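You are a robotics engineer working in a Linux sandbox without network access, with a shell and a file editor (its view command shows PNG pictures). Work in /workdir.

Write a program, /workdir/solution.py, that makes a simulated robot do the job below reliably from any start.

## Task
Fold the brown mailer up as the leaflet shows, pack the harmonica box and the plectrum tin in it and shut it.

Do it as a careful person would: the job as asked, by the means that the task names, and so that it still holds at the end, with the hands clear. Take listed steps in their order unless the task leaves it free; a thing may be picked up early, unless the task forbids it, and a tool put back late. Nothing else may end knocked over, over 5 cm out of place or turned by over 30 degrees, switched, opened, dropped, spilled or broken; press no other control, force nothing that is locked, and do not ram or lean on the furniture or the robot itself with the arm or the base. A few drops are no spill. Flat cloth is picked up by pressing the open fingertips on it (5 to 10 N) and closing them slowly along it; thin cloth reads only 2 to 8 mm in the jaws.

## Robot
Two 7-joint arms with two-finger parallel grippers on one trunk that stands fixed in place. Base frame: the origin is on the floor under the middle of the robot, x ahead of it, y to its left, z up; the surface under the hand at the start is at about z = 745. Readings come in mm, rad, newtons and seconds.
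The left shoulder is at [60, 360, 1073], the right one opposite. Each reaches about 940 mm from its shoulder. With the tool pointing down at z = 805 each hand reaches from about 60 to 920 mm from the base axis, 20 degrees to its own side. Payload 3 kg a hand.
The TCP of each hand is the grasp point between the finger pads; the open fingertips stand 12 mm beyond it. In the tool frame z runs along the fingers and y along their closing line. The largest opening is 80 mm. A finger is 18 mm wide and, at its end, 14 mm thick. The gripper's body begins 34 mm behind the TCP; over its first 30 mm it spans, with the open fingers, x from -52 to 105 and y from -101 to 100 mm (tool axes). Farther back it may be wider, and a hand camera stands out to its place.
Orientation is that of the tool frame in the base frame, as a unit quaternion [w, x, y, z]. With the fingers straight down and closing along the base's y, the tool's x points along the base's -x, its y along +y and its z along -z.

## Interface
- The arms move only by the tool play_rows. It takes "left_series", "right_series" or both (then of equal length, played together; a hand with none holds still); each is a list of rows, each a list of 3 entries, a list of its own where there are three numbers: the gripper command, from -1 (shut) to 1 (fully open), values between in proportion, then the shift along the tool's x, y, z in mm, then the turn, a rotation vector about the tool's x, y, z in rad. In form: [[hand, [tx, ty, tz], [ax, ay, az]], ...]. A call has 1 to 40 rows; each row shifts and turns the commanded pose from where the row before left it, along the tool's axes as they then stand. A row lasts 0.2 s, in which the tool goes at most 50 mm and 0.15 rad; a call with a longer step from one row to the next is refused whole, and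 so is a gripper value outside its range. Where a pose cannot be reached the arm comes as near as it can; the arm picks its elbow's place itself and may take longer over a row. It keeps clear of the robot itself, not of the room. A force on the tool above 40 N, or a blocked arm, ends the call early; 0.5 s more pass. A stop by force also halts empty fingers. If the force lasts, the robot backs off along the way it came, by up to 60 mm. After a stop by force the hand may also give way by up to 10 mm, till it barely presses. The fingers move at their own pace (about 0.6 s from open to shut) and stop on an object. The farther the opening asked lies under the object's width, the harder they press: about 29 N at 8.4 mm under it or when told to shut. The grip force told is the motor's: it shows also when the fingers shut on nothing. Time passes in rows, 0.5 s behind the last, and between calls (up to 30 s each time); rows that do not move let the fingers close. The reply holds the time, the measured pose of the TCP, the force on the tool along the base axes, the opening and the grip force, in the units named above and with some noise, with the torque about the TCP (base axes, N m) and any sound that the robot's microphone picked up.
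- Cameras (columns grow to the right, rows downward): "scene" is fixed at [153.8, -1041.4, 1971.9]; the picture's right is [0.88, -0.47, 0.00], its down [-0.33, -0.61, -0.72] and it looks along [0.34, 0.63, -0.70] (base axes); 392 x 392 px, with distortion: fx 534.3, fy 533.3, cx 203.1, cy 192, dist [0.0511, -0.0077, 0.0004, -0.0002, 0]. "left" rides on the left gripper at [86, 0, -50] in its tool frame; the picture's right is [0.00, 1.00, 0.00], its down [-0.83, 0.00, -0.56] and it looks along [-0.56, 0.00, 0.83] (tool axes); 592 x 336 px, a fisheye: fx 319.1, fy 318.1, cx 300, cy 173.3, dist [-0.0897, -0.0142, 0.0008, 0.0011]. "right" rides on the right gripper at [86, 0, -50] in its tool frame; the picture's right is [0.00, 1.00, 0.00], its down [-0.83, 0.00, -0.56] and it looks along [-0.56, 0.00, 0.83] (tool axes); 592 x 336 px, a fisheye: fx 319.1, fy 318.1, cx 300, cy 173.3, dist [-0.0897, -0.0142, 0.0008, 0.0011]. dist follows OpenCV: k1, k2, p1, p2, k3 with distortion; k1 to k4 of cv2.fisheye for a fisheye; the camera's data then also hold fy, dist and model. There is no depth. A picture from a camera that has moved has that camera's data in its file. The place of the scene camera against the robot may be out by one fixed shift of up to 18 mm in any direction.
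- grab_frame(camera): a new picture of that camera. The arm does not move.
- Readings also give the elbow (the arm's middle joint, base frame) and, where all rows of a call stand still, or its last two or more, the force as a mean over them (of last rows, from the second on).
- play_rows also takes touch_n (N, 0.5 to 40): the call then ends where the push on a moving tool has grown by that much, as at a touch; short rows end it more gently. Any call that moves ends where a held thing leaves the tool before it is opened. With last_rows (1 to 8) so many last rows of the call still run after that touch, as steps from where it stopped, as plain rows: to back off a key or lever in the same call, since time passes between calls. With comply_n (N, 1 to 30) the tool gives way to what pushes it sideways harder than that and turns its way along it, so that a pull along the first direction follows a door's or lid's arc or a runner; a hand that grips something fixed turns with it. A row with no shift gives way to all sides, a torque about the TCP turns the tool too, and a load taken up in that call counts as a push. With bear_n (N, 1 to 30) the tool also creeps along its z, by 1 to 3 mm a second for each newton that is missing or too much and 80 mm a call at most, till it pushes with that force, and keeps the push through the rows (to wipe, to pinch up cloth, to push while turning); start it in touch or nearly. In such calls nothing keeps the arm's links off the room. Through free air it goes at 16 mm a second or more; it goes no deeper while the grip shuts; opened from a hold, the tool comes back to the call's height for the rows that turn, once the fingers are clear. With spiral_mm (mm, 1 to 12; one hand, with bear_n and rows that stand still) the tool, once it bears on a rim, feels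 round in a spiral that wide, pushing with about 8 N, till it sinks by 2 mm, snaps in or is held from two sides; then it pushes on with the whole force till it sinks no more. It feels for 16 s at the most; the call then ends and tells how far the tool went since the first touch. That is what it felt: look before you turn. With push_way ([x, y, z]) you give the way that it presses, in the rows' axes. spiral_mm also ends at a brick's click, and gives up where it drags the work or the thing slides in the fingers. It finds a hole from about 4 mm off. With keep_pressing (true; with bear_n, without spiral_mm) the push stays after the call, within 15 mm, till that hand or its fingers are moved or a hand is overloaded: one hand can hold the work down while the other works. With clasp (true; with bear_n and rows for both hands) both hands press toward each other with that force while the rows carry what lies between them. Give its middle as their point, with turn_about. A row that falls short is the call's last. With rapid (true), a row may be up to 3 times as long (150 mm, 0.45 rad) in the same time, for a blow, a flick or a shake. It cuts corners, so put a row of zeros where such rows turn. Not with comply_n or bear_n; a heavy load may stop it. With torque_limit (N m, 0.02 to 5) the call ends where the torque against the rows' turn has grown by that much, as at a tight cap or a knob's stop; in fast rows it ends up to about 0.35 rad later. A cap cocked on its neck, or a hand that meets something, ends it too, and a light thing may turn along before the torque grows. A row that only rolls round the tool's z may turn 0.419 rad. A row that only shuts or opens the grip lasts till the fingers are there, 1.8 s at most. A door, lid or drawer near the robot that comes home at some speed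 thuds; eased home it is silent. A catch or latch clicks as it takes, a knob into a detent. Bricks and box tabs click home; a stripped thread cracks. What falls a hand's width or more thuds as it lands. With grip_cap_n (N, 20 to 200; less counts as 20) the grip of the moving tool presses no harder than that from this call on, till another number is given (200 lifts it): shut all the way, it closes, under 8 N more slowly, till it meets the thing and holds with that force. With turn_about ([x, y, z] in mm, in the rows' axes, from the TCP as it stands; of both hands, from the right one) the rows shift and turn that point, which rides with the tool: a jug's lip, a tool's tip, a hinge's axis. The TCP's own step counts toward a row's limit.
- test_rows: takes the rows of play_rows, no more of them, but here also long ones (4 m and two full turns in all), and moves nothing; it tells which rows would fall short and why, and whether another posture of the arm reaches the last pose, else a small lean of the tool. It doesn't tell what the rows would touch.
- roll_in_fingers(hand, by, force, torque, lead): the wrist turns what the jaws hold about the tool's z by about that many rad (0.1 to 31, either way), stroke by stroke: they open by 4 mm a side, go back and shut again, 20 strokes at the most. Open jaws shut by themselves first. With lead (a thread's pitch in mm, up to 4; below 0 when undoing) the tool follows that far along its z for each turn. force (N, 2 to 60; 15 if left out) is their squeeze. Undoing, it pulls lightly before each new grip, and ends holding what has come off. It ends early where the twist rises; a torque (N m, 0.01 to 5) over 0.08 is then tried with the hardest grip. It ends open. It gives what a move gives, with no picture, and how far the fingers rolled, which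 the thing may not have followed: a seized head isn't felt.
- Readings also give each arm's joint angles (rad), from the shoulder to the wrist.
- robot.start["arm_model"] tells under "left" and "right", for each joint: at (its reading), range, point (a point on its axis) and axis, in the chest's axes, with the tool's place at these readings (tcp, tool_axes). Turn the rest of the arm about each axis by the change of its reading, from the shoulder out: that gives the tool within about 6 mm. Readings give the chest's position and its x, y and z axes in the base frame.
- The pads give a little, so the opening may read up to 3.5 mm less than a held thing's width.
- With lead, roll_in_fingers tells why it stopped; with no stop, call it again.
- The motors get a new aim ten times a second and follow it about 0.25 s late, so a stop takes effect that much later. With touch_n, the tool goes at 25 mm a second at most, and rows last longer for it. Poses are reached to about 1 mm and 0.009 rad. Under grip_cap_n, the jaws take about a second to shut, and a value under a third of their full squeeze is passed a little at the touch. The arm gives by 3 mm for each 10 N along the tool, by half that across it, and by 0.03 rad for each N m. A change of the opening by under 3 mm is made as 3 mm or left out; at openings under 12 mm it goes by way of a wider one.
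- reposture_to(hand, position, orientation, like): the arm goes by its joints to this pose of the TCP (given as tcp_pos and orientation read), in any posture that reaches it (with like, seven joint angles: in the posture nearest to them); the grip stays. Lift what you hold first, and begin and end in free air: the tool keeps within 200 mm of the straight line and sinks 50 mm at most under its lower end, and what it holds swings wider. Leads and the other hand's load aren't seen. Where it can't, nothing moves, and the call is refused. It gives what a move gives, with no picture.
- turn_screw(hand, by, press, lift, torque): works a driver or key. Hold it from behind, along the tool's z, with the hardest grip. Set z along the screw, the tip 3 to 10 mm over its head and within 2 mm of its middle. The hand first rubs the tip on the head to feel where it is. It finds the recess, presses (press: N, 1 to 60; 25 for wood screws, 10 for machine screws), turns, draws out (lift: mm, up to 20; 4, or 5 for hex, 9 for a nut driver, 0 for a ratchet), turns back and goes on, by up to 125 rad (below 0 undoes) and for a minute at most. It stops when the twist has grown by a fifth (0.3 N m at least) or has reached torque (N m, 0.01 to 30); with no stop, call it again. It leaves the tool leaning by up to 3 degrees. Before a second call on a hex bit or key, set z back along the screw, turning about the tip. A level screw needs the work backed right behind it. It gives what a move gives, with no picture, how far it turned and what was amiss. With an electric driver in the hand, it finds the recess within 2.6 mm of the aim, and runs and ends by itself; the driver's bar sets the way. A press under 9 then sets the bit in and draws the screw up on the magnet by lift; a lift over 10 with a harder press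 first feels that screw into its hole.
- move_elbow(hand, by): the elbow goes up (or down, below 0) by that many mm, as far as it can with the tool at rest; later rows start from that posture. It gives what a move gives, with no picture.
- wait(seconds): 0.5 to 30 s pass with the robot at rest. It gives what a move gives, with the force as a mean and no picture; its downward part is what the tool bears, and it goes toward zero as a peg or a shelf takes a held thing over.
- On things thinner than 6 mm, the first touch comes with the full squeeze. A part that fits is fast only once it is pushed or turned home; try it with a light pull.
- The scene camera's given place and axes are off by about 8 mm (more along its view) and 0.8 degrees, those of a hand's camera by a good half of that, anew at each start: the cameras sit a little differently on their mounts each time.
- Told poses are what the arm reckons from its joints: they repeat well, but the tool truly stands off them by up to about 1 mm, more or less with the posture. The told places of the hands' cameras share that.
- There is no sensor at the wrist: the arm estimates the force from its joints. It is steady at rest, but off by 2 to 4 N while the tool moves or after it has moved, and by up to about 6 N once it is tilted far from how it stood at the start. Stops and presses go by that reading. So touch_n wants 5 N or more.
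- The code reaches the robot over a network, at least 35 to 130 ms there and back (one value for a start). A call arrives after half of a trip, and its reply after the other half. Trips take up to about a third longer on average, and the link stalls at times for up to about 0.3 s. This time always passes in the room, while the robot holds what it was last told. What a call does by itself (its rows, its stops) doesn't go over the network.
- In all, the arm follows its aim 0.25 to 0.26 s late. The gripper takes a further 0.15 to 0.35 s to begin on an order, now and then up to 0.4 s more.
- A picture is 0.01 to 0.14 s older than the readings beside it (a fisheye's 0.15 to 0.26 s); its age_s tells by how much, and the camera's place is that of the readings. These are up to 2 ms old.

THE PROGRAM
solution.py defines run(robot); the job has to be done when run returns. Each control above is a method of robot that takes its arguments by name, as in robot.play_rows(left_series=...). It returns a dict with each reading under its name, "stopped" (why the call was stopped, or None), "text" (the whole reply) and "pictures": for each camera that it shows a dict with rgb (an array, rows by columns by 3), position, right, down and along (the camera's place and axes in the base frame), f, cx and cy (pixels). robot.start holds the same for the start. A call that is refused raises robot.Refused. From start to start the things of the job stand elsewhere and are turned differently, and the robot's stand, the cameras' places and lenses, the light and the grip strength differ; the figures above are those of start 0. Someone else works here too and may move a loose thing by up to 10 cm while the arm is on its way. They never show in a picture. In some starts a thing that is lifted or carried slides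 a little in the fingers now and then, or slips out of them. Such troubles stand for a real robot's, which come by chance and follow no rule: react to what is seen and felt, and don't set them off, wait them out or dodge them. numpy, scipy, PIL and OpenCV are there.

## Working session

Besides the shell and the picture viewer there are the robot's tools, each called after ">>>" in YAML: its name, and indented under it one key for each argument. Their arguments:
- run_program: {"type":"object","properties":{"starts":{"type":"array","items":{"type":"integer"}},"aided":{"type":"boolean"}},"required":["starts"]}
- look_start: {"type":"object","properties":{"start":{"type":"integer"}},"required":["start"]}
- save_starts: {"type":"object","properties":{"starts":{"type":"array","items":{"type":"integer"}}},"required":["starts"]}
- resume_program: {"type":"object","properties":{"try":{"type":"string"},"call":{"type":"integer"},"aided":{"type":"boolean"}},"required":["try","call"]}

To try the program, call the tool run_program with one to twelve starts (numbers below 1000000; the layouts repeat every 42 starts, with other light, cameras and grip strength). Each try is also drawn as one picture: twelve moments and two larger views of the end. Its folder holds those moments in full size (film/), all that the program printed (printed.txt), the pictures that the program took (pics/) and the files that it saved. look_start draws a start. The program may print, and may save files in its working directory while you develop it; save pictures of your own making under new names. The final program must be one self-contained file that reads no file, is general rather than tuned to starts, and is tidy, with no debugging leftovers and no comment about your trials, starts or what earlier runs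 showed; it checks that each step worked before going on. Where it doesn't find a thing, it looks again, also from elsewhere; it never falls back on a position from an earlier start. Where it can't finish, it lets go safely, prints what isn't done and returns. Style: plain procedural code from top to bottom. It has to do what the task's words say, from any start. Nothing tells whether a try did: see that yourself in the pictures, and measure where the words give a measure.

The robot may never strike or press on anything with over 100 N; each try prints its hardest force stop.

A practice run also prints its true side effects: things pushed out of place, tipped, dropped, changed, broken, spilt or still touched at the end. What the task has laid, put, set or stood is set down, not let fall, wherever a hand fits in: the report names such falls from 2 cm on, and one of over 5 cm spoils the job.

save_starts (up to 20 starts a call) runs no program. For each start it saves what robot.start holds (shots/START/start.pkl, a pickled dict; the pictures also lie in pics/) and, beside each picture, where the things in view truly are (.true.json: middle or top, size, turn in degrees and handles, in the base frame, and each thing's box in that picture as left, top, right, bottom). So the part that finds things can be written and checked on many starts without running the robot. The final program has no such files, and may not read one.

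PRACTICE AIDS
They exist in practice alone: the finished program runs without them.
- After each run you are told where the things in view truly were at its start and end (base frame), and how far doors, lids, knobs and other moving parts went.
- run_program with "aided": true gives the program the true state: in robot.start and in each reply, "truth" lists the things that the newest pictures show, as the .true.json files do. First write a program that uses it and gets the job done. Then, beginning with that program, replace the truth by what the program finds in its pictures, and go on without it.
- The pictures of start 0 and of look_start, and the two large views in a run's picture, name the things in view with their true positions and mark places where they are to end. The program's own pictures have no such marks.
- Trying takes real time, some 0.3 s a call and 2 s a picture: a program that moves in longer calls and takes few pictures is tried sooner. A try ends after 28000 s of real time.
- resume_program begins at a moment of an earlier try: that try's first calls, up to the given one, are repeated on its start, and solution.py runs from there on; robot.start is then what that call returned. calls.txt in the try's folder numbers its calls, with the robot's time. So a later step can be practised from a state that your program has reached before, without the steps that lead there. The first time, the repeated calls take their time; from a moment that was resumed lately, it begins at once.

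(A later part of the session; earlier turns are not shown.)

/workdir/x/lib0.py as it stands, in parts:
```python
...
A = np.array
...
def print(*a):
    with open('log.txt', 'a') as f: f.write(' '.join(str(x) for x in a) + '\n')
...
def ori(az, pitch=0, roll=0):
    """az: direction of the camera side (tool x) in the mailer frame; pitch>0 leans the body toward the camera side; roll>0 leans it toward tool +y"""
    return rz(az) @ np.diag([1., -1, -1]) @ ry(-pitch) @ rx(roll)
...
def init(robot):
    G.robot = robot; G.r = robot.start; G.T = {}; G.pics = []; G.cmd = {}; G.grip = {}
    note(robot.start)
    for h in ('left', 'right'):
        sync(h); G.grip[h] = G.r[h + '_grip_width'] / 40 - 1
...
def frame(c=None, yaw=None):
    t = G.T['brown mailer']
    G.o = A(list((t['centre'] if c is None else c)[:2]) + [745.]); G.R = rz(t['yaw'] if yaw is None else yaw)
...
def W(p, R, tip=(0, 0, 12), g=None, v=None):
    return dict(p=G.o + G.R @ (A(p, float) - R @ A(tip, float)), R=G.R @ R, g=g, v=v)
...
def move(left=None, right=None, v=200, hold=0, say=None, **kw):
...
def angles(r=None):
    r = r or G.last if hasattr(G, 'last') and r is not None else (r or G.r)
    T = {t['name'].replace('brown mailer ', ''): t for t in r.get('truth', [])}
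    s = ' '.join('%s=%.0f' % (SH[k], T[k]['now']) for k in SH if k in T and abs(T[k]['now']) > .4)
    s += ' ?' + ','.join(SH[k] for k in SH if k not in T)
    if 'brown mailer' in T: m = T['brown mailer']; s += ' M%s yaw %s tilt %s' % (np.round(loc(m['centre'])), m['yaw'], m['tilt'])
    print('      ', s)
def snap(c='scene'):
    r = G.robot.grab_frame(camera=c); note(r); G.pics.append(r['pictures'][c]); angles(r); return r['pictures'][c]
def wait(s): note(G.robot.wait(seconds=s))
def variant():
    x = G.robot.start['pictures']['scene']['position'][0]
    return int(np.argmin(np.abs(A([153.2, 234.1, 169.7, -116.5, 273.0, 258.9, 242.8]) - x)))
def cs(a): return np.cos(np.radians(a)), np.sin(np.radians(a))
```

```bash
cd /workdir; python3 - <<'E'
import json
t=json.load(open('shots/0/pics/000_scene.true.json'))
print({k:(v if not isinstance(v,list) else len(v)) for k,v in t.items()})
L=[v for v in t.values() if isinstance(v,list) and v and isinstance(v[0],dict)][0]
for e in L:
    if any(s in e['name'] for s in ('front wall','left front ear','left outer','left wall top','left inner','mailer lid','tuck','tin','goal','left lid')) or e['name']=='brown mailer': print({k:v for k,v in e.items() if k!='box'})
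print([e['name'] for e in L if 'mailer' not in e['name']])
E
ls v
```

```text
{'time_s': 0.0, 'things': 16}
{'name': 'brown mailer', 'centre': [597.0, 1.0, 746.0], 'size': [176.0, 113.0, 3.0], 'yaw': -113.0, 'tilt': 0, 'foot_top_z': [745.0, 748.0]}
{'name': 'plectrum tin', 'centre': [632.0, -302.0, 754.0], 'size': [79.0, 51.0, 19.0], 'yaw': 176.0, 'tilt': 0, 'foot_top_z': [745.0, 764.0]}
{'name': 'brown mailer left inner wall', 'centre': [670.0, 176.0, 746.0], 'handles': [[679.0, 197.0, 746.0]], 'moves': 'turns', 'axis': [0.92, -0.38, 0.0], 'pivot': [658.0, 147.0, 746.0], 'now': 0.0, 'shut_open': [90.0, 0.0]}
{'name': 'brown mailer left wall top', 'centre': [657.0, 144.0, 746.0], 'moves': 'turns', 'axis': [0.92, -0.38, 0.0], 'pivot': [655.0, 141.0, 746.0], 'now': 0.0, 'shut_open': [90.0, 0.0]}
{'name': 'brown mailer left outer wall', 'centre': [643.0, 112.0, 746.0], 'moves': 'turns', 'axis': [0.92, -0.38, 0.0], 'pivot': [631.0, 82.0, 746.0], 'now': -0.0, 'shut_open': [90.0, 0.0]}
{'name': 'brown mailer left front ear', 'centre': [559.0, 136.0, 746.0], 'handles': [[570.0, 152.0, 746.0]], 'moves': 'turns', 'axis': [0.92, -0.38, 0.0], 'pivot': [548.0, 113.0, 746.0], 'now': -0.0, 'shut_open': [90.0, 0.0]}
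['harmonica box', 'plectrum tin', 'reel nut', 'reel table']
a.png
b.png
m0.png
m1.png
m2.png
o0.png
o1.png
o2.png
o3.png
s0_left.png
s0_right.png
s0_scene.png
```

View /workdir/runs/014_start30/film.png

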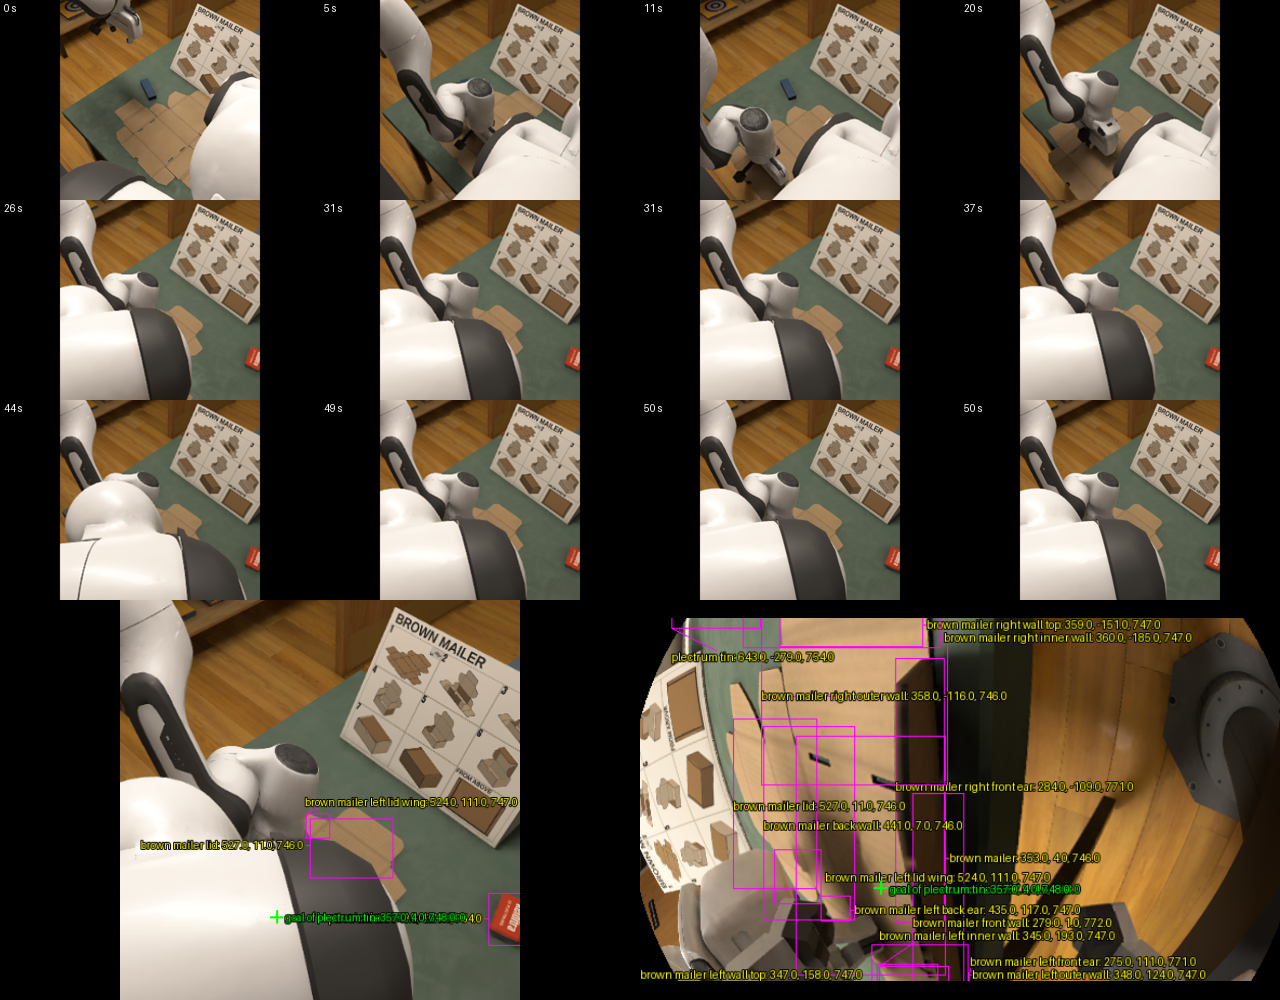

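```bash
cd /workdir; cat >> x/lib0.py <<'E'
def sec(h0, az, s, z, roll, tip, g=None, v=None):
    """pose in the section through hinge point h0; tool +y (finger O) points outward"""
    c, n = cs(az); u = A([n, -c, 0])
    return W(A([h0[0], h0[1], 0.]) + u * s + [0, 0, z], ori(az, 0, roll), tip, g=g, v=v)
def overview(h='left'):
    o = 'right' if h == 'left' else 'left'; sg = 1 if h == 'left' else -1
    move(**{h: W([0, -110, 300], ori(-90)), o: W([sg * 380, -50, 300], ori(-90))}, hold=1); snap(h)
E
cat > x/e2.py <<'E'
def liftF(h, az, X, P, two=False):
    h0 = (X, -56.5); d = P / 2.7
    def O(s, z, roll, g, v=None): return sec(h0, az, s, z, roll, (0, g / 2, 12), g=g, v=v)
    move(**{h: [O(67.5, 60, 2, 80), O(67.5, 7, 2, 80)]}, hold=1)
    move(**{h: O(67.5, .5 - d, 2, 80)}, v=10, say='press')
    if two:
        move(**{h: O(59.5, .5 - d, 2, 80)}, v=15, hold=1, say='in'); gs = lambda t: 80; pre = 3
    else:
        move(**{h: [O(64, .5 - d, 2, 77, 12), O(61, .5 - d, 2, 74, 12)]}, hold=2, say='close'); gs = lambda t: 74 - t / 33 * 6.2; pre = 1.5
    angles()
    ws = []
    for t in (2, 5, 9, 13, 17, 21, 25, 29, 33):
        c, s = cs(t); g = gs(t); z = 1.5 + 62.5 * s - 1. * c
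        rho = np.degrees(np.arcsin((z - 3) / (g + 13.2))) + 1
        ws.append(O((62.5 - pre) * c + 1. * s, z - d, -rho, g, 45))
    move(**{h: ws}, say='lift'); angles()
    c, s = cs(33)
    move(**{h: [O(62.5 * c + 10, 62.5 * s + 4, -rho, 80, 60), O(68, 30, 0, 80)]}, say='rel'); angles()
    # second stage: deep contact, I holds the floor
    def I(s, z, rho, g, v=None): return sec(h0, az, s, z, -rho, (0, -g / 2 - 13.2, 12), g=g, v=v)
    move(**{h: I(-26, 9, 0, 80)}, hold=1); move(**{h: I(-26, 3 - d, 0, 80)}, v=12, say='press')
    ws = []; 
    for t, rho in ((13, 0), (20, 5), (30, 12), (40, 18), (50, 23), (60, 27), (70, 30), (80, 30), (90, 30), (100, 30), (110, 30)):
        c, s = cs(t); cr, sr = cs(rho)
        g = (62.5 * c + 26 + 1.5 * s) * cr + (62.5 * s - 1.5) * sr - 13.2 - 2
        ws.append(I(-26, 3 - d, rho, g, 25))
    for k in (0, 3, 6, 9):
        move(**{h: ws[k:k + 3]}, hold=1, say='s2'); angles()
    move(**{h: [I(-26, 8, 30, 80, 30), I(-26, 100, 0, 80)]}, say='off'); angles()
def liftlong(h, az, h0, r0, tmax, pre=2.2):
    def O(s, z, roll, g=80, v=None): return sec(h0, az, s, z, roll, (0, 40, 12), g=g, v=v)
    move(**{h: [O(r0 + 5, 60, 3), O(r0 + 5, 6, 3)]}, hold=1)
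    move(**{h: O(r0 + 5, 0, 3)}, v=10, say='down'); move(**{h: O(r0 - pre, 0, 3)}, v=15, hold=1, say='in')
    for ts in ((1, 2, 4), (6, 9, 12), (16, 20, tmax)):
        move(**{h: [O((r0 - pre) * cs(t)[0] + 1.5 * cs(t)[1], r0 * cs(t)[1], 3 - t, v=60) for t in ts]}, say='lift'); angles()
    move(**{h: O(r0 + 8, r0 * cs(tmax)[1], 10)}, v=100, hold=1, say='rel'); angles()
    return O
def run(robot):
    init(robot); frame(); V = variant(); print('variant', V)
    overview()
    if V in (0, 1):
        move(W([-250, 0, 200], ori(180)), W([200, -80, 200], ori(0)))
        liftF('right', 0, 30, (15, 22)[V]); frame()
        H = ori(90, 22); Pn = ori(-90, 20)
        move([W([-100, 45, 150], ori(180)), W([0, 45, 60], H), W([0, 45, 10], H)], [W([100, -150, 150], ori(-90)), W([0, -150, 50], Pn)], hold=1)
        move(W([0, 45, -2], H), v=10, say='hold')
        def arc(a, r=50, v=None): return W([0, -56.5 - r * cs(a)[0] - 1.5 * cs(a)[1], 1.5 + r * cs(a)[1] - 1.5 * cs(a)[0]], ori(-90, 30 if a < 130 else 22), (-8.8, 0, 12), g=50, v=v)
        lo = 45
        for top in (135, 155, 178):
            move(right=[arc(a) for a in np.linspace(lo, top, 7)], v=70, hold=2, say='to %d' % top); angles()
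            move(right=[arc(a) for a in np.linspace(top, lo, 5)], v=120, hold=1); angles()
        wait(5); angles()
    if V == 2:
        H = ori(180)
        move([W([-100, 150, 150], H), W([30, 170, 9], H)], W([200, -80, 200], ori(0)), hold=1); move(W([30, 170, -2], H), v=10, say='hold')
        liftF('right', 0, 30, 9, True)
    if V == 3:
        H = ori(180, 20)
        move([W([-100, 0, 150], H), W([-40, 0, 9], H)], W([250, 0, 200], ori(-90)), hold=1); move(W([-40, 0, -2], H), v=10, say='hold')
        def liftR():
            global sec
            old = sec
            def sec2(h0, az, s, z, roll, tip, g=None, v=None): return W([h0[0] + s, h0[1], z], ori(-90, 0, -roll), (tip[0], -tip[1], tip[2]), g=g, v=v)
            sec = sec2; return liftlong('right', 0, (88, 0), 130.3, 25)
        O = liftR()
        move(right=[O(140, 12, 33), O(140, 8.5, 33, v=20), O(120, 8.5, 33, v=40)], say='under'); angles()
        for ts in ((15, 30, 45), (60, 75, 90), (100, 110)):
            move(right=[O(118 * cs(t)[0], 118 * cs(t)[1], 33, v=100) for t in ts], hold=2, say='up %d' % ts[-1]); angles()
        move(right=[O(118 * cs(t)[0], 118 * cs(t)[1], 33) for t in (90, 60, 30)], hold=2); angles()
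    if V == 4:
        H = ori(-90)
        move([W([-185, 75, 60], H, g=20), W([-185, 75, 6], H)], [W([185, 75, 60], H, g=20), W([185, 75, 6], H)], hold=1)
        move(W([-185, 75, .5], H), W([185, 75, .5], H), v=10, say='down')
        move(W([-185, -40, .5], H), W([185, -40, .5], H), v=60, hold=1, say='pull'); angles(); frame()
        H = ori(-90, 20)
        move([W([-185, 70, 80], H, g=80), W([0, -20, 60], H), W([0, -20, 9], H)], [W([185, 70, 80], ori(-90)), W([150, 250, 80], ori(0))], hold=1); move(W([0, -20, -2], H), v=10, say='hold')
        def sec2(h0, az, s, z, roll, tip, g=None, v=None): return W([h0[0], h0[1] + s, z], ori(0, 0, -roll), (tip[0], -tip[1], tip[2]), g=g, v=v)
        global sec
        sec = sec2
        O = liftlong('right', 0, (0, 56.5), 229.5, 22)
        move(right=[O(236, 12, 28), O(236, 7.5, 28, v=20), O(220, 7.5, 28, v=40)], say='under'); angles()
        for ts in ((10, 20, 30), (45, 60), (75, 90)):
            move(right=[O(215 * cs(t)[0], 215 * cs(t)[1], 28 - t / 4, v=100) for t in ts], hold=2, say='up %d' % ts[-1]); angles()
        move(right=[O(215 * cs(t)[0], 215 * cs(t)[1], 15) for t in (60, 30)], hold=2); angles()
E
python3 - <<'E'
s=open('/workdir/x/e2.py').read()
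s=s.replace("        global sec\n        sec = sec2\n        O = liftlong","        globals()['sec'] = sec2\n        O = liftlong")
open('/workdir/x/e2.py','w').write(s)
E
./mk x/lib0.py x/e2.py; python3 -m py_compile solution.py
```

```text
(no output)
```

>>> run_program:
  starts: [30,72,114,156,198]
  aided: true

```text
start 30: the program ran to its end; ended at 59 s after 24 calls; force stops 0; side effects: band mailer is still touched; picture: runs/015_start30/film.png
truly, at the start (base frame, mm): brown mailer middle [469.0, 6.0, 746.0], turned -92.0 degrees; harmonica box middle [598.0, 214.0, 756.0], turned -112.0 degrees; brown mailer inside top [473.0, 6.0, 748.0], turned -92.0 degrees; plectrum tin middle [643.0, -279.0, 754.0], turned -165.0 degrees; reel table middle [465.0, -420.0, 752.0], turned -90.0 degrees; brown mailer right inner wall middle [462.0, -183.0, 746.0], turned to 0.0 degrees (shut 90.0, open 0.0); empty reel middle [590.0, -452.0, 750.0], turned -90.0 degrees; brown mailer right wall top middle [463.0, -149.0, 746.0], turned to -0.0 degrees (shut 90.0, open 0.0); brown mailer left inner wall middle [475.0, 195.0, 746.0], turned to 0.0 degrees (shut 90.0, open 0.0); brown mailer right back ear middle [552.0, -107.0, 746.0], turned to 0.0 degrees (shut 90.0, open 0.0); reel nut middle [390.0, -405.0, 752.0], turned -90.0 degrees; brown mailer left wall top middle [474.0, 161.0, 746.0], turned to 0.0 degrees (shut 90.0, open 0.0); brown mailer right outer wall middle [465.0, -114.0, 746.0], turned to -0.0 degrees (shut 90.0, open 0.0); brown mailer right lid wing middle [640.0, -100.0, 746.0], turned to 0.0 degrees (shut 90.0, open 0.0); guide roller middle [475.0, -500.0, 754.0], turned -90.0 degrees; brown mailer left back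 ear middle [559.0, 113.0, 746.0], turned to 0.0 degrees (shut 90.0, open 0.0)
truly, at the end (base frame, mm): brown mailer middle [478.0, 8.0, 747.0], turned -91.0 degrees; harmonica box middle [598.0, 214.0, 756.0], turned -112.0 degrees; brown mailer inside top [482.0, 8.0, 748.0], turned -91.0 degrees; plectrum tin middle [643.0, -279.0, 754.0], turned -165.0 degrees; brown mailer back wall middle [566.0, 6.0, 746.0], turned to 0.0 degrees (shut 90.0, open 0.0); brown mailer front wall middle [390.0, 10.0, 747.0], turned to 0.1 degrees (shut 90.0, open 0.0); brown mailer left back ear middle [567.0, 116.0, 747.0], turned to 0.0 degrees (shut 90.0, open 0.0); brown mailer right back ear middle [562.0, -104.0, 747.0], turned to 0.0 degrees (shut 90.0, open 0.0); brown mailer right front ear middle [389.0, -100.0, 747.0], turned to 0.0 degrees (shut 90.0, open 0.0); brown mailer left front ear middle [394.0, 120.0, 747.0], turned to 0.0 degrees (shut 90.0, open 0.0); brown mailer lid middle [652.0, 4.0, 747.0], turned to 0.0 degrees (shut 90.0, open 0.0); brown mailer left outer wall middle [480.0, 128.0, 747.0], turned to 0.0 degrees (shut 90.0, open 0.0); brown mailer right outer wall middle [475.0, -112.0, 747.0], turned to 0.0 degrees (shut 90.0, open 0.0); brown mailer left lid wing middle [655.0, 104.0, 747.0], turned to 0.0 degrees (shut 90.0, open 0.0); brown mailer right lid wing middle [650.0, -96.0, 747.0], turned to 0.0 degrees (shut 90.0, open 0.0); brown mailer left wall top middle [481.0, 163.0, 747.0], turned to 0.0 degrees (shut 90.0, open 0.0)
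truly, parts that move: brown mailer right inner wall turns from 90 (shut) to 0 (open) degrees: 0 at the start, 0 to 0 on the way, -0 at the end; brown mailer right wall top turns from 90 (shut) to 0 (open) degrees: -0 at the start, -0 to -0 on the way, -0 at the end; brown mailer left inner wall turns from 90 (shut) to 0 (open) degrees: 0 at the start, 0 to 0 on the way, 0 at the end; brown mailer right back ear turns from 90 (shut) to 0 (open) degrees: 0 at the start, 0 to 0 on the way, 0 at the end; brown mailer left wall top turns from 90 (shut) to 0 (open) degrees: 0 at the start, 0 to 0 on the way, 0 at the end; brown mailer right outer wall turns from 90 (shut) to 0 (open) degrees: -0 at the start, -0 to -0 on the way, 0 at the end; brown mailer right lid wing turns from 90 (shut) to 0 (open) degrees: 0 at the start, 0 to 0 on the way, 0 at the end; brown mailer left back ear turns from 90 (shut) to 0 (open) degrees: 0 at the start, 0 to 0 on the way, 0 at the end

start 72: the program ran to its end; ended at 55 s after 24 calls; force stops 4, the hardest at 47 N; side effects: band mailer is still touched; picture: runs/015_start72/film.png
truly, at the start (base frame, mm): brown mailer middle [469.0, 6.0, 746.0], turned -92.0 degrees; harmonica box middle [598.0, 214.0, 756.0], turned -112.0 degrees; brown mailer inside top [473.0, 6.0, 748.0], turned -92.0 degrees; plectrum tin middle [643.0, -279.0, 754.0], turned -165.0 degrees; brown mailer left lid wing middle [647.0, 100.0, 746.0], turned to 0.0 degrees (shut 90.0, open 0.0); brown mailer right inner wall middle [462.0, -183.0, 746.0], turned to 0.0 degrees (shut 90.0, open 0.0); brown mailer left back ear middle [559.0, 113.0, 746.0], turned to 0.0 degrees (shut 90.0, open 0.0); brown mailer right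 back ear middle [552.0, -107.0, 746.0], turned to 0.0 degrees (shut 90.0, open 0.0); brown mailer right wall top middle [463.0, -149.0, 746.0], turned to -0.0 degrees (shut 90.0, open 0.0); brown mailer right lid wing middle [640.0, -100.0, 746.0], turned to 0.0 degrees (shut 90.0, open 0.0); brown mailer right outer wall middle [465.0, -114.0, 746.0], turned to -0.0 degrees (shut 90.0, open 0.0); brown mailer left inner wall middle [475.0, 195.0, 746.0], turned to 0.0 degrees (shut 90.0, open 0.0); reel table middle [465.0, -420.0, 752.0], turned -90.0 degrees; leaflet middle [850.0, 29.0, 878.0], turned -91.0 degrees; brown mailer left wall top middle [474.0, 161.0, 746.0], turned to 0.0 degrees (shut 90.0, open 0.0); empty reel middle [590.0, -452.0, 750.0], turned -90.0 degrees
truly, at the end (base frame, mm): brown mailer middle [487.0, 9.0, 746.0], turned -91.0 degrees; harmonica box middle [598.0, 214.0, 756.0], turned -112.0 degrees; brown mailer inside top [491.0, 9.0, 748.0], turned -91.0 degrees; plectrum tin middle [643.0, -279.0, 754.0], turned -165.0 degrees; brown mailer back wall middle [576.0, 7.0, 746.0], turned to -0.0 degrees (shut 90.0, open 0.0); brown mailer front wall middle [400.0, 11.0, 747.0], turned to 0.1 degrees (shut 90.0, open 0.0); brown mailer left back ear middle [577.0, 117.0, 747.0], turned to 0.1 degrees (shut 90.0, open 0.0); brown mailer right back ear middle [571.0, -103.0, 747.0], turned to 0.1 degrees (shut 90.0, open 0.0); brown mailer left front ear middle [404.0, 121.0, 747.0], turned to 0.1 degrees (shut 90.0, open 0.0); brown mailer right front ear middle [398.0, -99.0, 747.0], turned to 0.1 degrees (shut 90.0, open 0.0); brown mailer lid middle [662.0, 5.0, 747.0], turned to 0.0 degrees (shut 90.0, open 0.0); brown mailer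 left outer wall middle [490.0, 129.0, 747.0], turned to 0.1 degrees (shut 90.0, open 0.0); brown mailer right outer wall middle [484.0, -111.0, 747.0], turned to 0.1 degrees (shut 90.0, open 0.0); brown mailer left lid wing middle [665.0, 105.0, 747.0], turned to 0.0 degrees (shut 90.0, open 0.0); brown mailer right lid wing middle [660.0, -95.0, 747.0], turned to 0.0 degrees (shut 90.0, open 0.0); brown mailer left wall top middle [491.0, 164.0, 747.0], turned to 0.0 degrees (shut 90.0, open 0.0)
truly, parts that move: brown mailer left lid wing turns from 90 (shut) to 0 (open) degrees: 0 at the start, 0 to 0 on the way, 0 at the end; brown mailer right inner wall turns from 90 (shut) to 0 (open) degrees: 0 at the start, 0 to 0 on the way, 0 at the end; brown mailer left back ear turns from 90 (shut) to 0 (open) degrees: 0 at the start, 0 to 0.1 on the way, 0.1 at the end; brown mailer right back ear turns from 90 (shut) to 0 (open) degrees: 0 at the start, 0 to 0.1 on the way, 0.1 at the end; brown mailer right wall top turns from 90 (shut) to 0 (open) degrees: -0 at the start, -0 to -0 on the way, 0 at the end; brown mailer right lid wing turns from 90 (shut) to 0 (open) degrees: 0 at the start, 0 to 0 on the way, 0 at the end; brown mailer right outer wall turns from 90 (shut) to 0 (open) degrees: -0 at the start, -0 to 0.1 on the way, 0.1 at the end; brown mailer left inner wall turns from 90 (shut) to 0 (open) degrees: 0 at the start, 0 to 0 on the way, 0 at the end

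start 114: the program ran to its end; ended at 41 s after 17 calls; force stops 0; side effects: band mailer back is still touched; band mailer lid is still touched; picture: runs/015_start114/film.png
truly, at the start (base frame, mm): brown mailer middle [469.0, 6.0, 746.0], turned -92.0 degrees; harmonica box middle [598.0, 214.0, 756.0], turned -112.0 degrees; brown mailer inside top [473.0, 6.0, 748.0], turned -92.0 degrees; plectrum tin middle [643.0, -279.0, 754.0], turned -165.0 degrees; brown mailer left back ear middle [559.0, 113.0, 746.0], turned to 0.0 degrees (shut 90.0, open 0.0); brown mailer left inner wall middle [475.0, 195.0, 746.0], turned to 0.0 degrees (shut 90.0, open 0.0); brown mailer left lid wing middle [647.0, 100.0, 746.0], turned to 0.0 degrees (shut 90.0, open 0.0); brown mailer left wall top middle [474.0, 161.0, 746.0], turned to 0.0 degrees (shut 90.0, open 0.0); brown mailer left outer wall middle [473.0, 126.0, 746.0], turned to -0.0 degrees (shut 90.0, open 0.0); brown mailer back wall middle [557.0, 3.0, 746.0], turned to -0.0 degrees (shut 90.0, open 0.0); brown mailer lid middle [643.0, 0.0, 746.0], turned to -0.0 degrees (shut 90.0, open 0.0); brown mailer left front ear middle [386.0, 119.0, 746.0], turned to -0.0 degrees (shut 90.0, open 0.0); empty reel middle [590.0, -452.0, 750.0], turned -90.0 degrees; reel table middle [465.0, -420.0, 752.0], turned -90.0 degrees; leaflet middle [850.0, 29.0, 878.0], turned -91.0 degrees; brown mailer right inner wall middle [462.0, -183.0, 746.0], turned to 0.0 degrees (shut 90.0, open 0.0)
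truly, at the end (base frame, mm): brown mailer middle [469.0, 6.0, 747.0], turned -92.0 degrees; harmonica box middle [598.0, 214.0, 756.0], turned -112.0 degrees; brown mailer inside top [473.0, 5.0, 748.0], turned -92.0 degrees; plectrum tin middle [643.0, -279.0, 754.0], turned -165.0 degrees; brown mailer lid middle [644.0, 0.0, 746.0], turned to 0.0 degrees (shut 90.0, open 0.0); brown mailer right lid wing middle [641.0, -100.0, 746.0], turned to 0.0 degrees (shut 90.0, open 0.0); brown mailer back wall middle [557.0, 3.0, 746.0], turned to -0.0 degrees (shut 90.0, open 0.0); brown mailer tuck flap middle [726.0, -3.0, 747.0], turned to 0.2 degrees (shut 90.0, open 0.0); brown mailer right front ear middle [379.0, -101.0, 746.0], turned to 0.0 degrees (shut 90.0, open 0.0); brown mailer right back ear middle [552.0, -107.0, 747.0], turned to 0.0 degrees (shut 90.0, open 0.0); brown mailer left lid wing middle [647.0, 100.0, 746.0], turned to 0.0 degrees (shut 90.0, open 0.0); brown mailer front wall middle [382.0, 8.0, 747.0], turned to -0.0 degrees (shut 90.0, open 0.0); brown mailer right outer wall middle [465.0, -114.0, 746.0], turned to 0.0 degrees (shut 90.0, open 0.0); brown mailer right wall top middle [464.0, -149.0, 746.0], turned to -0.0 degrees (shut 90.0, open 0.0); brown mailer left back ear middle [560.0, 113.0, 747.0], turned to 0.0 degrees (shut 90.0, open 0.0); brown mailer right inner wall middle [463.0, -183.0, 746.0], turned to 0.0 degrees (shut 90.0, open 0.0)
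truly, parts that move: brown mailer left back ear turns from 90 (shut) to 0 (open) degrees: 0 at the start, 0 to 0 on the way, 0 at the end; brown mailer left inner wall turns from 90 (shut) to 0 (open) degrees: 0 at the start, 0 to 0 on the way, 0 at the end; brown mailer left lid wing turns from 90 (shut) to 0 (open) degrees: 0 at the start, 0 to 0 on the way, 0 at the end; brown mailer left wall top turns from 90 (shut) to 0 (open) degrees: 0 at the start, 0 to 0 on the way, 0 at the end; brown mailer left outer wall turns from 90 (shut) to 0 (open) degrees: -0 at the start, -0 to -0 on the way, -0 at the end; brown mailer back wall turns from 90 (shut) to 0 (open) degrees: -0 at the start, -0 to -0 on the way, -0 at the end; brown mailer lid turns from 90 (shut) to 0 (open) degrees: -0 at the start, -0 to -0 on the way, 0 at the end; brown mailer left front ear turns from 90 (shut) to 0 (open) degrees: -0 at the start, -0 to -0 on the way, -0 at the end

start 156: the program ran to its end; ended at 26 s after 16 calls; force stops 0; side effects: band mailer is still touched; picture: runs/015_start156/film.png
truly, at the start (base frame, mm): brown mailer middle [469.0, 6.0, 746.0], turned -92.0 degrees; harmonica box middle [598.0, 214.0, 756.0], turned -112.0 degrees; brown mailer inside top [473.0, 6.0, 748.0], turned -92.0 degrees; plectrum tin middle [643.0, -279.0, 754.0], turned -165.0 degrees; brown mailer right inner wall middle [462.0, -183.0, 746.0], turned to 0.0 degrees (shut 90.0, open 0.0); brown mailer right wall top middle [463.0, -149.0, 746.0], turned to -0.0 degrees (shut 90.0, open 0.0); brown mailer right back ear middle [552.0, -107.0, 746.0], turned to 0.0 degrees (shut 90.0, open 0.0); brown mailer right outer wall middle [465.0, -114.0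, 746.0], turned to -0.0 degrees (shut 90.0, open 0.0); brown mailer right lid wing middle [640.0, -100.0, 746.0], turned to 0.0 degrees (shut 90.0, open 0.0); reel table middle [465.0, -420.0, 752.0], turned -90.0 degrees; brown mailer right front ear middle [378.0, -101.0, 746.0], turned to -0.0 degrees (shut 90.0, open 0.0); brown mailer left back ear middle [559.0, 113.0, 746.0], turned to 0.0 degrees (shut 90.0, open 0.0); empty reel middle [590.0, -452.0, 750.0], turned -90.0 degrees; brown mailer left inner wall middle [475.0, 195.0, 746.0], turned to 0.0 degrees (shut 90.0, open 0.0); brown mailer back wall middle [557.0, 3.0, 746.0], turned to -0.0 degrees (shut 90.0, open 0.0); reel nut middle [390.0, -405.0, 752.0], turned -90.0 degrees
truly, at the end (base frame, mm): brown mailer middle [469.0, 6.0, 746.0], turned -92.0 degrees; harmonica box middle [598.0, 214.0, 756.0], turned -112.0 degrees; brown mailer inside top [473.0, 6.0, 748.0], turned -92.0 degrees; plectrum tin middle [643.0, -279.0, 754.0], turned -165.0 degrees; brown mailer left outer wall middle [473.0, 126.0, 747.0], turned to 0.0 degrees (shut 90.0, open 0.0); brown mailer front wall middle [381.0, 9.0, 747.0], turned to 0.0 degrees (shut 90.0, open 0.0); brown mailer back wall middle [557.0, 3.0, 746.0], turned to 0.0 degrees (shut 90.0, open 0.0); brown mailer left back ear middle [559.0, 113.0, 747.0], turned to 0.0 degrees (shut 90.0, open 0.0); brown mailer left front ear middle [386.0, 119.0, 747.0], turned to 0.0 degrees (shut 90.0, open 0.0); brown mailer left wall top middle [474.0, 161.0, 747.0], turned to -0.0 degrees (shut 90.0, open 0.0); brown mailer left inner wall middle [476.0, 195.0, 747.0], turned to -0.0 degrees (shut 90.0, open 0.0); brown mailer right outer wall middle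 [465.0, -114.0, 747.0], turned to 0.2 degrees (shut 90.0, open 0.0); brown mailer right wall top middle [464.0, -149.0, 747.0], turned to -0.2 degrees (shut 90.0, open 0.0); brown mailer right front ear middle [379.0, -101.0, 747.0], turned to 0.0 degrees (shut 90.0, open 0.0); brown mailer right back ear middle [552.0, -107.0, 747.0], turned to 0.0 degrees (shut 90.0, open 0.0); brown mailer right inner wall middle [462.0, -183.0, 747.0], turned to -0.1 degrees (shut 90.0, open 0.0)
truly, parts that move: brown mailer right inner wall turns from 90 (shut) to 0 (open) degrees: 0 at the start, -0.1 to 6.8 on the way, -0.1 at the end; brown mailer right wall top turns from 90 (shut) to 0 (open) degrees: -0 at the start, -0.2 to 7.1 on the way, -0.2 at the end; brown mailer right back ear turns from 90 (shut) to 0 (open) degrees: 0 at the start, 0 to 0 on the way, 0 at the end; brown mailer right outer wall turns from 90 (shut) to 0 (open) degrees: -0 at the start, -0 to 4.7 on the way, 0.2 at the end; brown mailer right lid wing turns from 90 (shut) to 0 (open) degrees: 0 at the start, 0 to 0 on the way, 0 at the end; brown mailer right front ear turns from 90 (shut) to 0 (open) degrees: -0 at the start, -0 to -0 on the way, 0 at the end; brown mailer left back ear turns from 90 (shut) to 0 (open) degrees: 0 at the start, 0 to 0 on the way, 0 at the end; brown mailer left inner wall turns from 90 (shut) to 0 (open) degrees: 0 at the start, 0 to 0 on the way, -0 at the end

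start 198: the program ran to its end; ended at 37 s after 19 calls; force stops 0; side effects: band mailer is still touched; picture: runs/015_start198/film.png
truly, at the start (base frame, mm): brown mailer middle [469.0, 6.0, 746.0], turned -92.0 degrees; harmonica box middle [598.0, 214.0, 756.0], turned -112.0 degrees; brown mailer inside top [473.0, 6.0, 748.0], turned -92.0 degrees; plectrum tin middle [643.0, -279.0, 754.0], turned -165.0 degrees; brown mailer right inner wall middle [462.0, -183.0, 746.0], turned to 0.0 degrees (shut 90.0, open 0.0); brown mailer left lid wing middle [647.0, 100.0, 746.0], turned to 0.0 degrees (shut 90.0, open 0.0); brown mailer right wall top middle [463.0, -149.0, 746.0], turned to -0.0 degrees (shut 90.0, open 0.0); brown mailer left back ear middle [559.0, 113.0, 746.0], turned to 0.0 degrees (shut 90.0, open 0.0); brown mailer right outer wall middle [465.0, -114.0, 746.0], turned to -0.0 degrees (shut 90.0, open 0.0); brown mailer left inner wall middle [475.0, 195.0, 746.0], turned to 0.0 degrees (shut 90.0, open 0.0); reel nut middle [390.0, -405.0, 752.0], turned -90.0 degrees; brown mailer left wall top middle [474.0, 161.0, 746.0], turned to 0.0 degrees (shut 90.0, open 0.0); reel table middle [465.0, -420.0, 752.0], turned -90.0 degrees; brown mailer right front ear middle [378.0, -101.0, 746.0], turned to -0.0 degrees (shut 90.0, open 0.0); brown mailer left outer wall middle [473.0, 126.0, 746.0], turned to -0.0 degrees (shut 90.0, open 0.0); brown mailer right back ear middle [552.0, -107.0, 746.0], turned to 0.0 degrees (shut 90.0, open 0.0)
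truly, at the end (base frame, mm): brown mailer middle [367.0, 10.0, 746.0], turned -92.0 degrees; harmonica box middle [598.0, 214.0, 756.0], turned -112.0 degrees; brown mailer inside top [371.0, 9.0, 748.0], turned -92.0 degrees; plectrum tin middle [643.0, -279.0, 754.0], turned -165.0 degrees; brown mailer front wall middle [279.0, 13.0, 747.0], turned to 0.1 degrees (shut 90.0, open 0.0); brown mailer back wall middle [455.0, 6.0, 747.0], turned to 0.7 degrees (shut 90.0, open 0.0); brown mailer right outer wall middle [363.0, -110.0, 746.0], turned to 0.0 degrees (shut 90.0, open 0.0); brown mailer left outer wall middle [371.0, 129.0, 747.0], turned to 0.0 degrees (shut 90.0, open 0.0); brown mailer right front ear middle [276.0, -97.0, 747.0], turned to 0.0 degrees (shut 90.0, open 0.0); brown mailer left front ear middle [284.0, 122.0, 747.0], turned to 0.0 degrees (shut 90.0, open 0.0); brown mailer lid middle [541.0, 3.0, 747.0], turned to -1.1 degrees (shut 90.0, open 0.0); brown mailer tuck flap middle [624.0, 0.0, 747.0], turned to 0.4 degrees (shut 90.0, open 0.0); brown mailer right back ear middle [449.0, -103.0, 747.0], turned to -0.0 degrees (shut 90.0, open 0.0); brown mailer left back ear middle [457.0, 116.0, 747.0], turned to -0.0 degrees (shut 90.0, open 0.0); brown mailer right wall top middle [361.0, -145.0, 747.0], turned to 0.0 degrees (shut 90.0, open 0.0); brown mailer left wall top middle [372.0, 164.0, 747.0], turned to -0.0 degrees (shut 90.0, open 0.0)
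truly, parts that move: brown mailer right inner wall turns from 90 (shut) to 0 (open) degrees: 0 at the start, 0 to 0 on the way, 0 at the end; brown mailer left lid wing turns from 90 (shut) to 0 (open) degrees: 0 at the start, -0.1 to 0 on the way, -0.1 at the end; brown mailer right wall top turns from 90 (shut) to 0 (open) degrees: -0 at the start, -0 to -0 on the way, 0 at the end; brown mailer left back ear turns from 90 (shut) to 0 (open) degrees: 0 at the start, 0 to 0 on the way, -0 at the end; brown mailer right outer wall turns from 90 (shut) to 0 (open) degrees: -0 at the start, -0 to -0 on the way, 0 at the end; brown mailer left inner wall turns from 90 (shut) to 0 (open) degrees: 0 at the start, 0 to 0 on the way, 0 at the end; brown mailer left wall top turns from 90 (shut) to 0 (open) degrees: 0 at the start, 0 to 0 on the way, -0 at the end; brown mailer right front ear turns from 90 (shut) to 0 (open) degrees: -0 at the start, -0 to -0 on the way, 0 at the end
```

```bash
cd /workdir; ./lg
```

```text
== /workdir/runs/015_start114
variant 2 >> M[0. 0. 1.] yaw -92.0
 8.8 hold | l tip[29.7 170. 2.8] err[-0.3 0. 4.8] F[-2.2 -3.8 10.5] w79.6
 !! ['right hand out of reach, approached as far as the arm can: row 5 (row 5: the arm would meet the other arm; sho']
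 24.0 press | r tip[85.6 -83. 104. ] err[55.6 1.2 105.4] F[0.6 0.8 1.5] w79.9
 25.4 in | r tip[85.6 -83. 104. ] err[55.6 -6.8 105.4] F[0.6 0.8 1.6] w79.9 >> M[0. 0. 2.] yaw -92.0
 27.9 lift | r tip[85.6 -83. 104. ] err[55.6 -18. 87.7] F[0.6 0.8 1.6] w79.9 >> M[0. 0. 2.] yaw -92.0
 29.5 rel | r tip[85.7 -102.2 110.5] err[55.8 -22.3 79.6] F[-0.1 2.6 0.5] w79.9 >> M[0. 0. 2.] yaw -92.0
 31.9 press | r tip[85.6 -89.4 82.3] err[55.6 -10.2 81.7] F[-0.4 0.9 0.6] w79.9
 34.3 s2 | r tip[85.3 -87.9 94.5] err[55.3 -14.9 84.9] F[-0.8 0.8 0.7] w69.1 >> M[0. 0. 2.] yaw -92.0
 37.1 s2 | r tip[85.7 -86.4 102.8] err[55.7 -22.4 84.6] F[-1.4 -0.1 -0.3] w60.8 >> M[0. 0. 2.] yaw -92.0
 !! ['right hand out of reach, approached as far as the arm can: row 3 (row 3: the arm would meet the other arm; sho']
 38.4 s2 | r tip[85.6 -86.8 103. ] err[0. 0. 0.] F[-1.3 -0.2 -0.3] w47.9 >> M[0. 0. 2.] yaw -92.0
 !! ['right hand out of reach, approached as far as the arm can: row 1 (row 1: the arm would meet the other arm; sho']
 39.7 s2 | r tip[86. -86.1 103.2] err[0. 0. 0.] F[-1.1 -0.4 0. ] w29.2 >> M[0. 0. 2.] yaw -92.0
 !! ['right hand out of reach, approached as far as the arm can: row 1 (row 1: the arm would meet the other arm; sho']
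 41.0 off | r tip[85. -86.7 103.6] err[0. 0. 0.] F[-1.4 1.6 -0.2] w79.6 >> M[0. 0. 2.] yaw -92.0


== /workdir/runs/015_start156
variant 3 >> M[0. 0. 1.] yaw -92.0
 8.2 hold | l tip[-39.9 0.1 5.8] err[0.2 0.1 7.8] F[-2.2 -5.1 19.8] w80.0
 11.4 down | r tip[182.8 -0. 3. ] err[-0.6 0. 0.9] F[-0.4 -0.2 0.2] w80.0
 12.7 in | r tip[179. -0.2 2.6] err[2.8 -0.2 0.5] F[5.9 -0.2 1.2] w80.0
 13.9 lift | r tip[178.6 -0.2 7.8] err[2.6 -0.2 -0.6] F[8.9 2.1 -3. ] w80.0 >> ro=2 rt=2 ri=2 M[0. 0. 1.] yaw -92.0
 15.1 lift | r tip[176. -0.7 20.5] err[1.9 -0.6 -0.3] F[7.1 -0.2 -1.2] w80.0 >> ro=5 rt=7 ri=7 M[0. 0. 1.] yaw -92.0
 16.5 lift | r tip[168.3 0.1 40.9] err[0.6 0.1 0.8] F[1. 1.2 -3. ] w80.0 >> M[0. 0. 1.] yaw -92.0
 18.3 rel | r tip[186.8 0.1 62.1] err[-0.2 -0. 0.1] F[0.9 -1.2 -4.5] w80.0 >> M[0. 0. 1.] yaw -92.0
 20.3 under | r tip[175.6 -0.3 30.7] err[1.1 -0.3 0.5] F[3.8 0.5 -4.6] w80.0 >> M[0. 0. 1.] yaw -92.0
 22.4 up 45 | r tip[137.3 -0.1 105.6] err[-0.6 -0.1 0.4] F[1.5 -0.5 -3.2] w80.0 >> M[0. 0. 1.] yaw -92.0
 !! ['right hand out of reach, approached as far as the arm can: row 5 (row 5: the arm would meet the other arm; sho']
 24.0 up 90 | r tip[83.5 -0.3 136.4] err[0. 0. 0.] F[0.7 -0.2 -2.5] w80.0 >> M[0. 0. 1.] yaw -92.0
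 !! ['right hand out of reach, approached as far as the arm can: row 1 (row 1: the arm would meet the other arm; sho']
 24.8 up 110 | r tip[83.7 -0.2 136.4] err[0. 0. 0.] F[0.8 -0.4 -2.6] w80.0 >> M[0. 0. 1.] yaw -92.0
 !! ['right hand out of reach, approached as far as the arm can: row 1 (row 1: the arm would meet the other arm; sho'] >> M[0. 0. 1.] yaw -92.0


== /workdir/runs/015_start198
variant 4 >> M[0. 0. 1.] yaw -92.0
 7.0 down | l tip[-185.7 75.1 0.1] err[-0.6 0.1 -0.4] F[-1.1 0.6 0.6] w19.9 | r tip[184.7 75.4 0.4] err[-0.3 0.4 -0.1] F[-0.2 0.6 1.4] w20.2
 9.8 pull | l tip[-184.9 -39.8 0.3] err[0.2 0.2 -0.2] F[-0.2 -0.7 0.4] w19.9 | r tip[185. -39.7 0.6] err[0. 0.2 0.1] F[0.8 1.1 0.3] w20.2 >> M[-0. -102. 2.] yaw -92.0
 15.3 hold | l tip[-0.1 -19.4 5.4] err[-0.1 0.6 7.4] F[-7.5 -2.9 24.7] w79.9
 18.5 down | r tip[-0.9 251. 3.2] err[-0.9 -0.1 1.1] F[0.2 -1.2 1.1] w79.7
 19.8 in | r tip[0.4 245.4 2.6] err[0.4 1.5 0.5] F[-0.8 7. 1. ] w79.9
 21.0 lift | r tip[0.6 244.7 15.4] err[0.6 1.3 0.1] F[1.1 5.4 -0.5] w79.9 >> B=2 L=2 M[0. 0. 1.] yaw -92.0
 22.2 lift | r tip[0.8 240.5 41.6] err[0.8 0.8 0.1] F[1. 4.8 0.6] w79.9 >> B=6 L=7 T=2 M[0. 0. 1.] yaw -92.0
 24.5 lift | r tip[-0.4 230.6 72.9] err[-0.4 0.5 -0.1] F[1.6 0.7 0.9] w79.9 >> B=1 L=-1 T=1 M[0. 0. 1.] yaw -92.0
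 26.1 rel | r tip[0.2 254.8 93.1] err[0.1 0.2 0.2] F[-0.5 0.8 -1. ] w79.9 >> B=1 L=-1 T=1 M[0. 0. 1.] yaw -92.0
 28.1 under | r tip[0.5 241.7 26.3] err[0.5 0.5 0. ] F[-0.9 1.9 0.4] w79.9 >> B=1 L=-1 M[0. 0. 1.] yaw -92.0
 30.2 up 30 | r tip[0. 205.6 121.7] err[-0. 0.4 0.2] F[-0.4 0.1 0.1] w79.9 >> B=1 L=-1 M[0. 0. 1.] yaw -92.0
 32.4 up 60 | r tip[0.4 125.6 195.4] err[0.4 0.6 0.2] F[0. -0.2 -0.9] w79.9 >> B=1 M[0. 0. 1.] yaw -92.0
 34.6 up 90 | r tip[0.3 17.1 218.6] err[0.3 0.4 -0.3] F[-0.6 0.2 -0.5] w79.9 >> B=1 M[0. 0. 1.] yaw -92.0 >> B=1 L=-1 M[0. 0. 1.] yaw -92.0


== /workdir/runs/015_start30
variant 0 >> M[0. 0. 1.] yaw -92.0
 10.2 press | r tip[30.4 -84.2 1.2] err[0.4 -0.1 4.9] F[3.8 -2.1 13.6] w80.0
 11.6 close | r tip[29.6 -82.5 1.2] err[-0.4 -1.9 5. ] F[1.6 -5.9 11.5] w74.1 >> M[-1. -0. 1.] yaw -92.0
 14.5 lift | r tip[29.1 -75.1 20.5] err[-0.9 2. 5.2] F[-0. 1.1 9.2] w67.3 >> F=1 M[-1. 1. 1.] yaw -92.0
 16.0 rel | r tip[30.3 -85.1 30.4] err[0.3 -0.6 0.4] F[-1.5 0. -1. ] w80.0 >> F=1 M[-1. 1. 2.] yaw -92.0
 18.7 press | r tip[30.1 -83.5 1.9] err[0.1 0.1 4.5] F[0.3 -1.5 8.8] w79.8
 21.1 s2 | r tip[30.1 -78. 11.2] err[0.2 -0.5 3.8] F[2. -2.3 8. ] w69.3 >> M[-1. 3. 1.] yaw -92.0
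 23.9 s2 | r tip[29.7 -69.5 21.5] err[-0.3 -0.3 4.3] F[0.4 -3.6 10.1] w60.2 >> M[-1. 3. 1.] yaw -92.0
 25.5 s2 | r tip[30.1 -59.9 17.8] err[0.1 -1. 4. ] F[-0.3 -4.6 11.2] w37.4 >> M[-2. 3. 1.] yaw -92.0
 26.9 s2 | r tip[29.8 -51.5 12.7] err[-0.3 -1.5 4. ] F[0.8 -3.9 12.9] w16.8 >> M[-2. 4. 1.] yaw -92.0
 29.7 off | r tip[30.4 -84.4 100.5] err[0.4 -0.7 0.5] F[-1.4 1.1 -1.9] w79.6 >> M[-3. 8. 2.] yaw -91.0
 36.4 hold | l tip[0.8 45.7 6.7] err[0.7 0.6 8.7] F[-4. -5.3 19.8] w80.0
 39.7 to 135 | r tip[0.7 -31.4 36.1] err[0.6 -1. 1.5] F[-1.5 0.6 -0.6] w49.7 >> M[1. 0. 2.] yaw -91.0 >> M[1. 0. 2.] yaw -91.0
 45.1 to 155 | r tip[0.5 -20.2 21.3] err[0.4 -0.2 0.6] F[-1.9 -0.4 0.1] w49.7 >> M[1. 1. 2.] yaw -91.0 >> M[1. 1. 2.] yaw -91.0
 50.6 to 178 | r tip[0.2 -16.3 5.3] err[0.2 -1.5 3.9] F[1.2 -2.4 9.2] w49.8 >> M[1. 1. 1.] yaw -91.0 >> M[1. 1. 2.] yaw -91.0 >> M[1. 1. 2.] yaw -91.0


== /workdir/runs/015_start72
variant 1 >> M[0. 0. 1.] yaw -92.0
 10.1 press | r tip[30.4 -84.5 1.7] err[0.4 -0.4 8. ] F[7.8 -5.1 22.8] w80.0
 11.4 close | r tip[29.9 -83. 1.9] err[-0.1 -2.5 8.3] F[7.1 -9. 22.2] w74.9 >> M[-1. -1. 1.] yaw -92.0
 !! ['stopped in row 5 (right hand): the force on the tool passed its limit at 40 N (the readings are from after the']
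 12.8 lift | r tip[28.9 -81.1 6. ] err[0. 0. 0.] F[0.6 -0.2 2.5] w71.4 >> F=1 M[-1. 2. 2.] yaw -92.0
 15.0 rel | r tip[30.5 -83.9 29.7] err[0.5 0.7 -0.3] F[1.1 1.4 2.8] w80.0 >> F=1 M[-0. 1. 2.] yaw -92.0
 17.7 press | r tip[29.9 -82.7 2.3] err[-0.1 0.8 7.4] F[6.7 -4. 21. ] w79.6
 !! ['stopped in row 3 (right hand): the force on the tool passed its limit at 40 N (the readings are from after the']
 18.7 s2 | r tip[29.4 -78.7 2.6] err[0. 0. 0.] F[-0.1 -2.1 1.6] w71.4 >> M[-1. 5. 2.] yaw -92.0
 22.8 s2 | r tip[28.1 -70.3 21.1] err[-1.9 -1. 6.4] F[4.4 -8.7 22.8] w61.6 >> M[-2. 5. 1.] yaw -92.0
 24.4 s2 | r tip[27.3 -60. 17.7] err[-2.7 -1.1 6.5] F[2.6 -7. 21.7] w36.7 >> M[-3. 4. 1.] yaw -92.0
 25.7 s2 | r tip[27.6 -50.2 12.7] err[-2.4 -0.3 6.6] F[2.3 -6.4 21.4] w16.8 >> M[-3. 5. 1.] yaw -92.0
 !! ['stopped in row 4 (right hand): the force on the tool passed its limit at 47 N (the readings are from after the']
 26.9 off | r tip[25.8 -59.5 25.2] err[0. 0. 0.] F[3.2 1. 8.4] w64.0 >> M[-5. 18. 1.] yaw -91.0
 33.3 hold | l tip[0.8 45. 5.5] err[0.7 0. 7.5] F[-4.5 -3.8 16.9] w80.0
 36.5 to 135 | r tip[0.3 -31.9 33.3] err[0.3 -1.4 -1.2] F[-0.1 -0. 0.7] w49.9 >> M[1. 0. 2.] yaw -91.0 >> M[1. 0. 2.] yaw -91.0
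 41.9 to 155 | r tip[0.3 -21.7 18.6] err[0.4 -1.6 -2. ] F[0.3 -0.3 1.4] w49.9 >> M[1. 0. 2.] yaw -91.0 >> M[1. 0. 2.] yaw -91.0
 !! ['stopped in row 14 (right hand): the force on the tool passed its limit at 40 N (the readings are from after th']
 47.1 to 178 | r tip[-0.1 -17.4 6.5] err[0. 0. 0.] F[-0.8 -0.4 2.6] w49.9 >> M[1. 0. 1.] yaw -91.0 >> M[1. 0. 2.] yaw -91.0 >> M[1. 0. 1.] yaw -91.0
```

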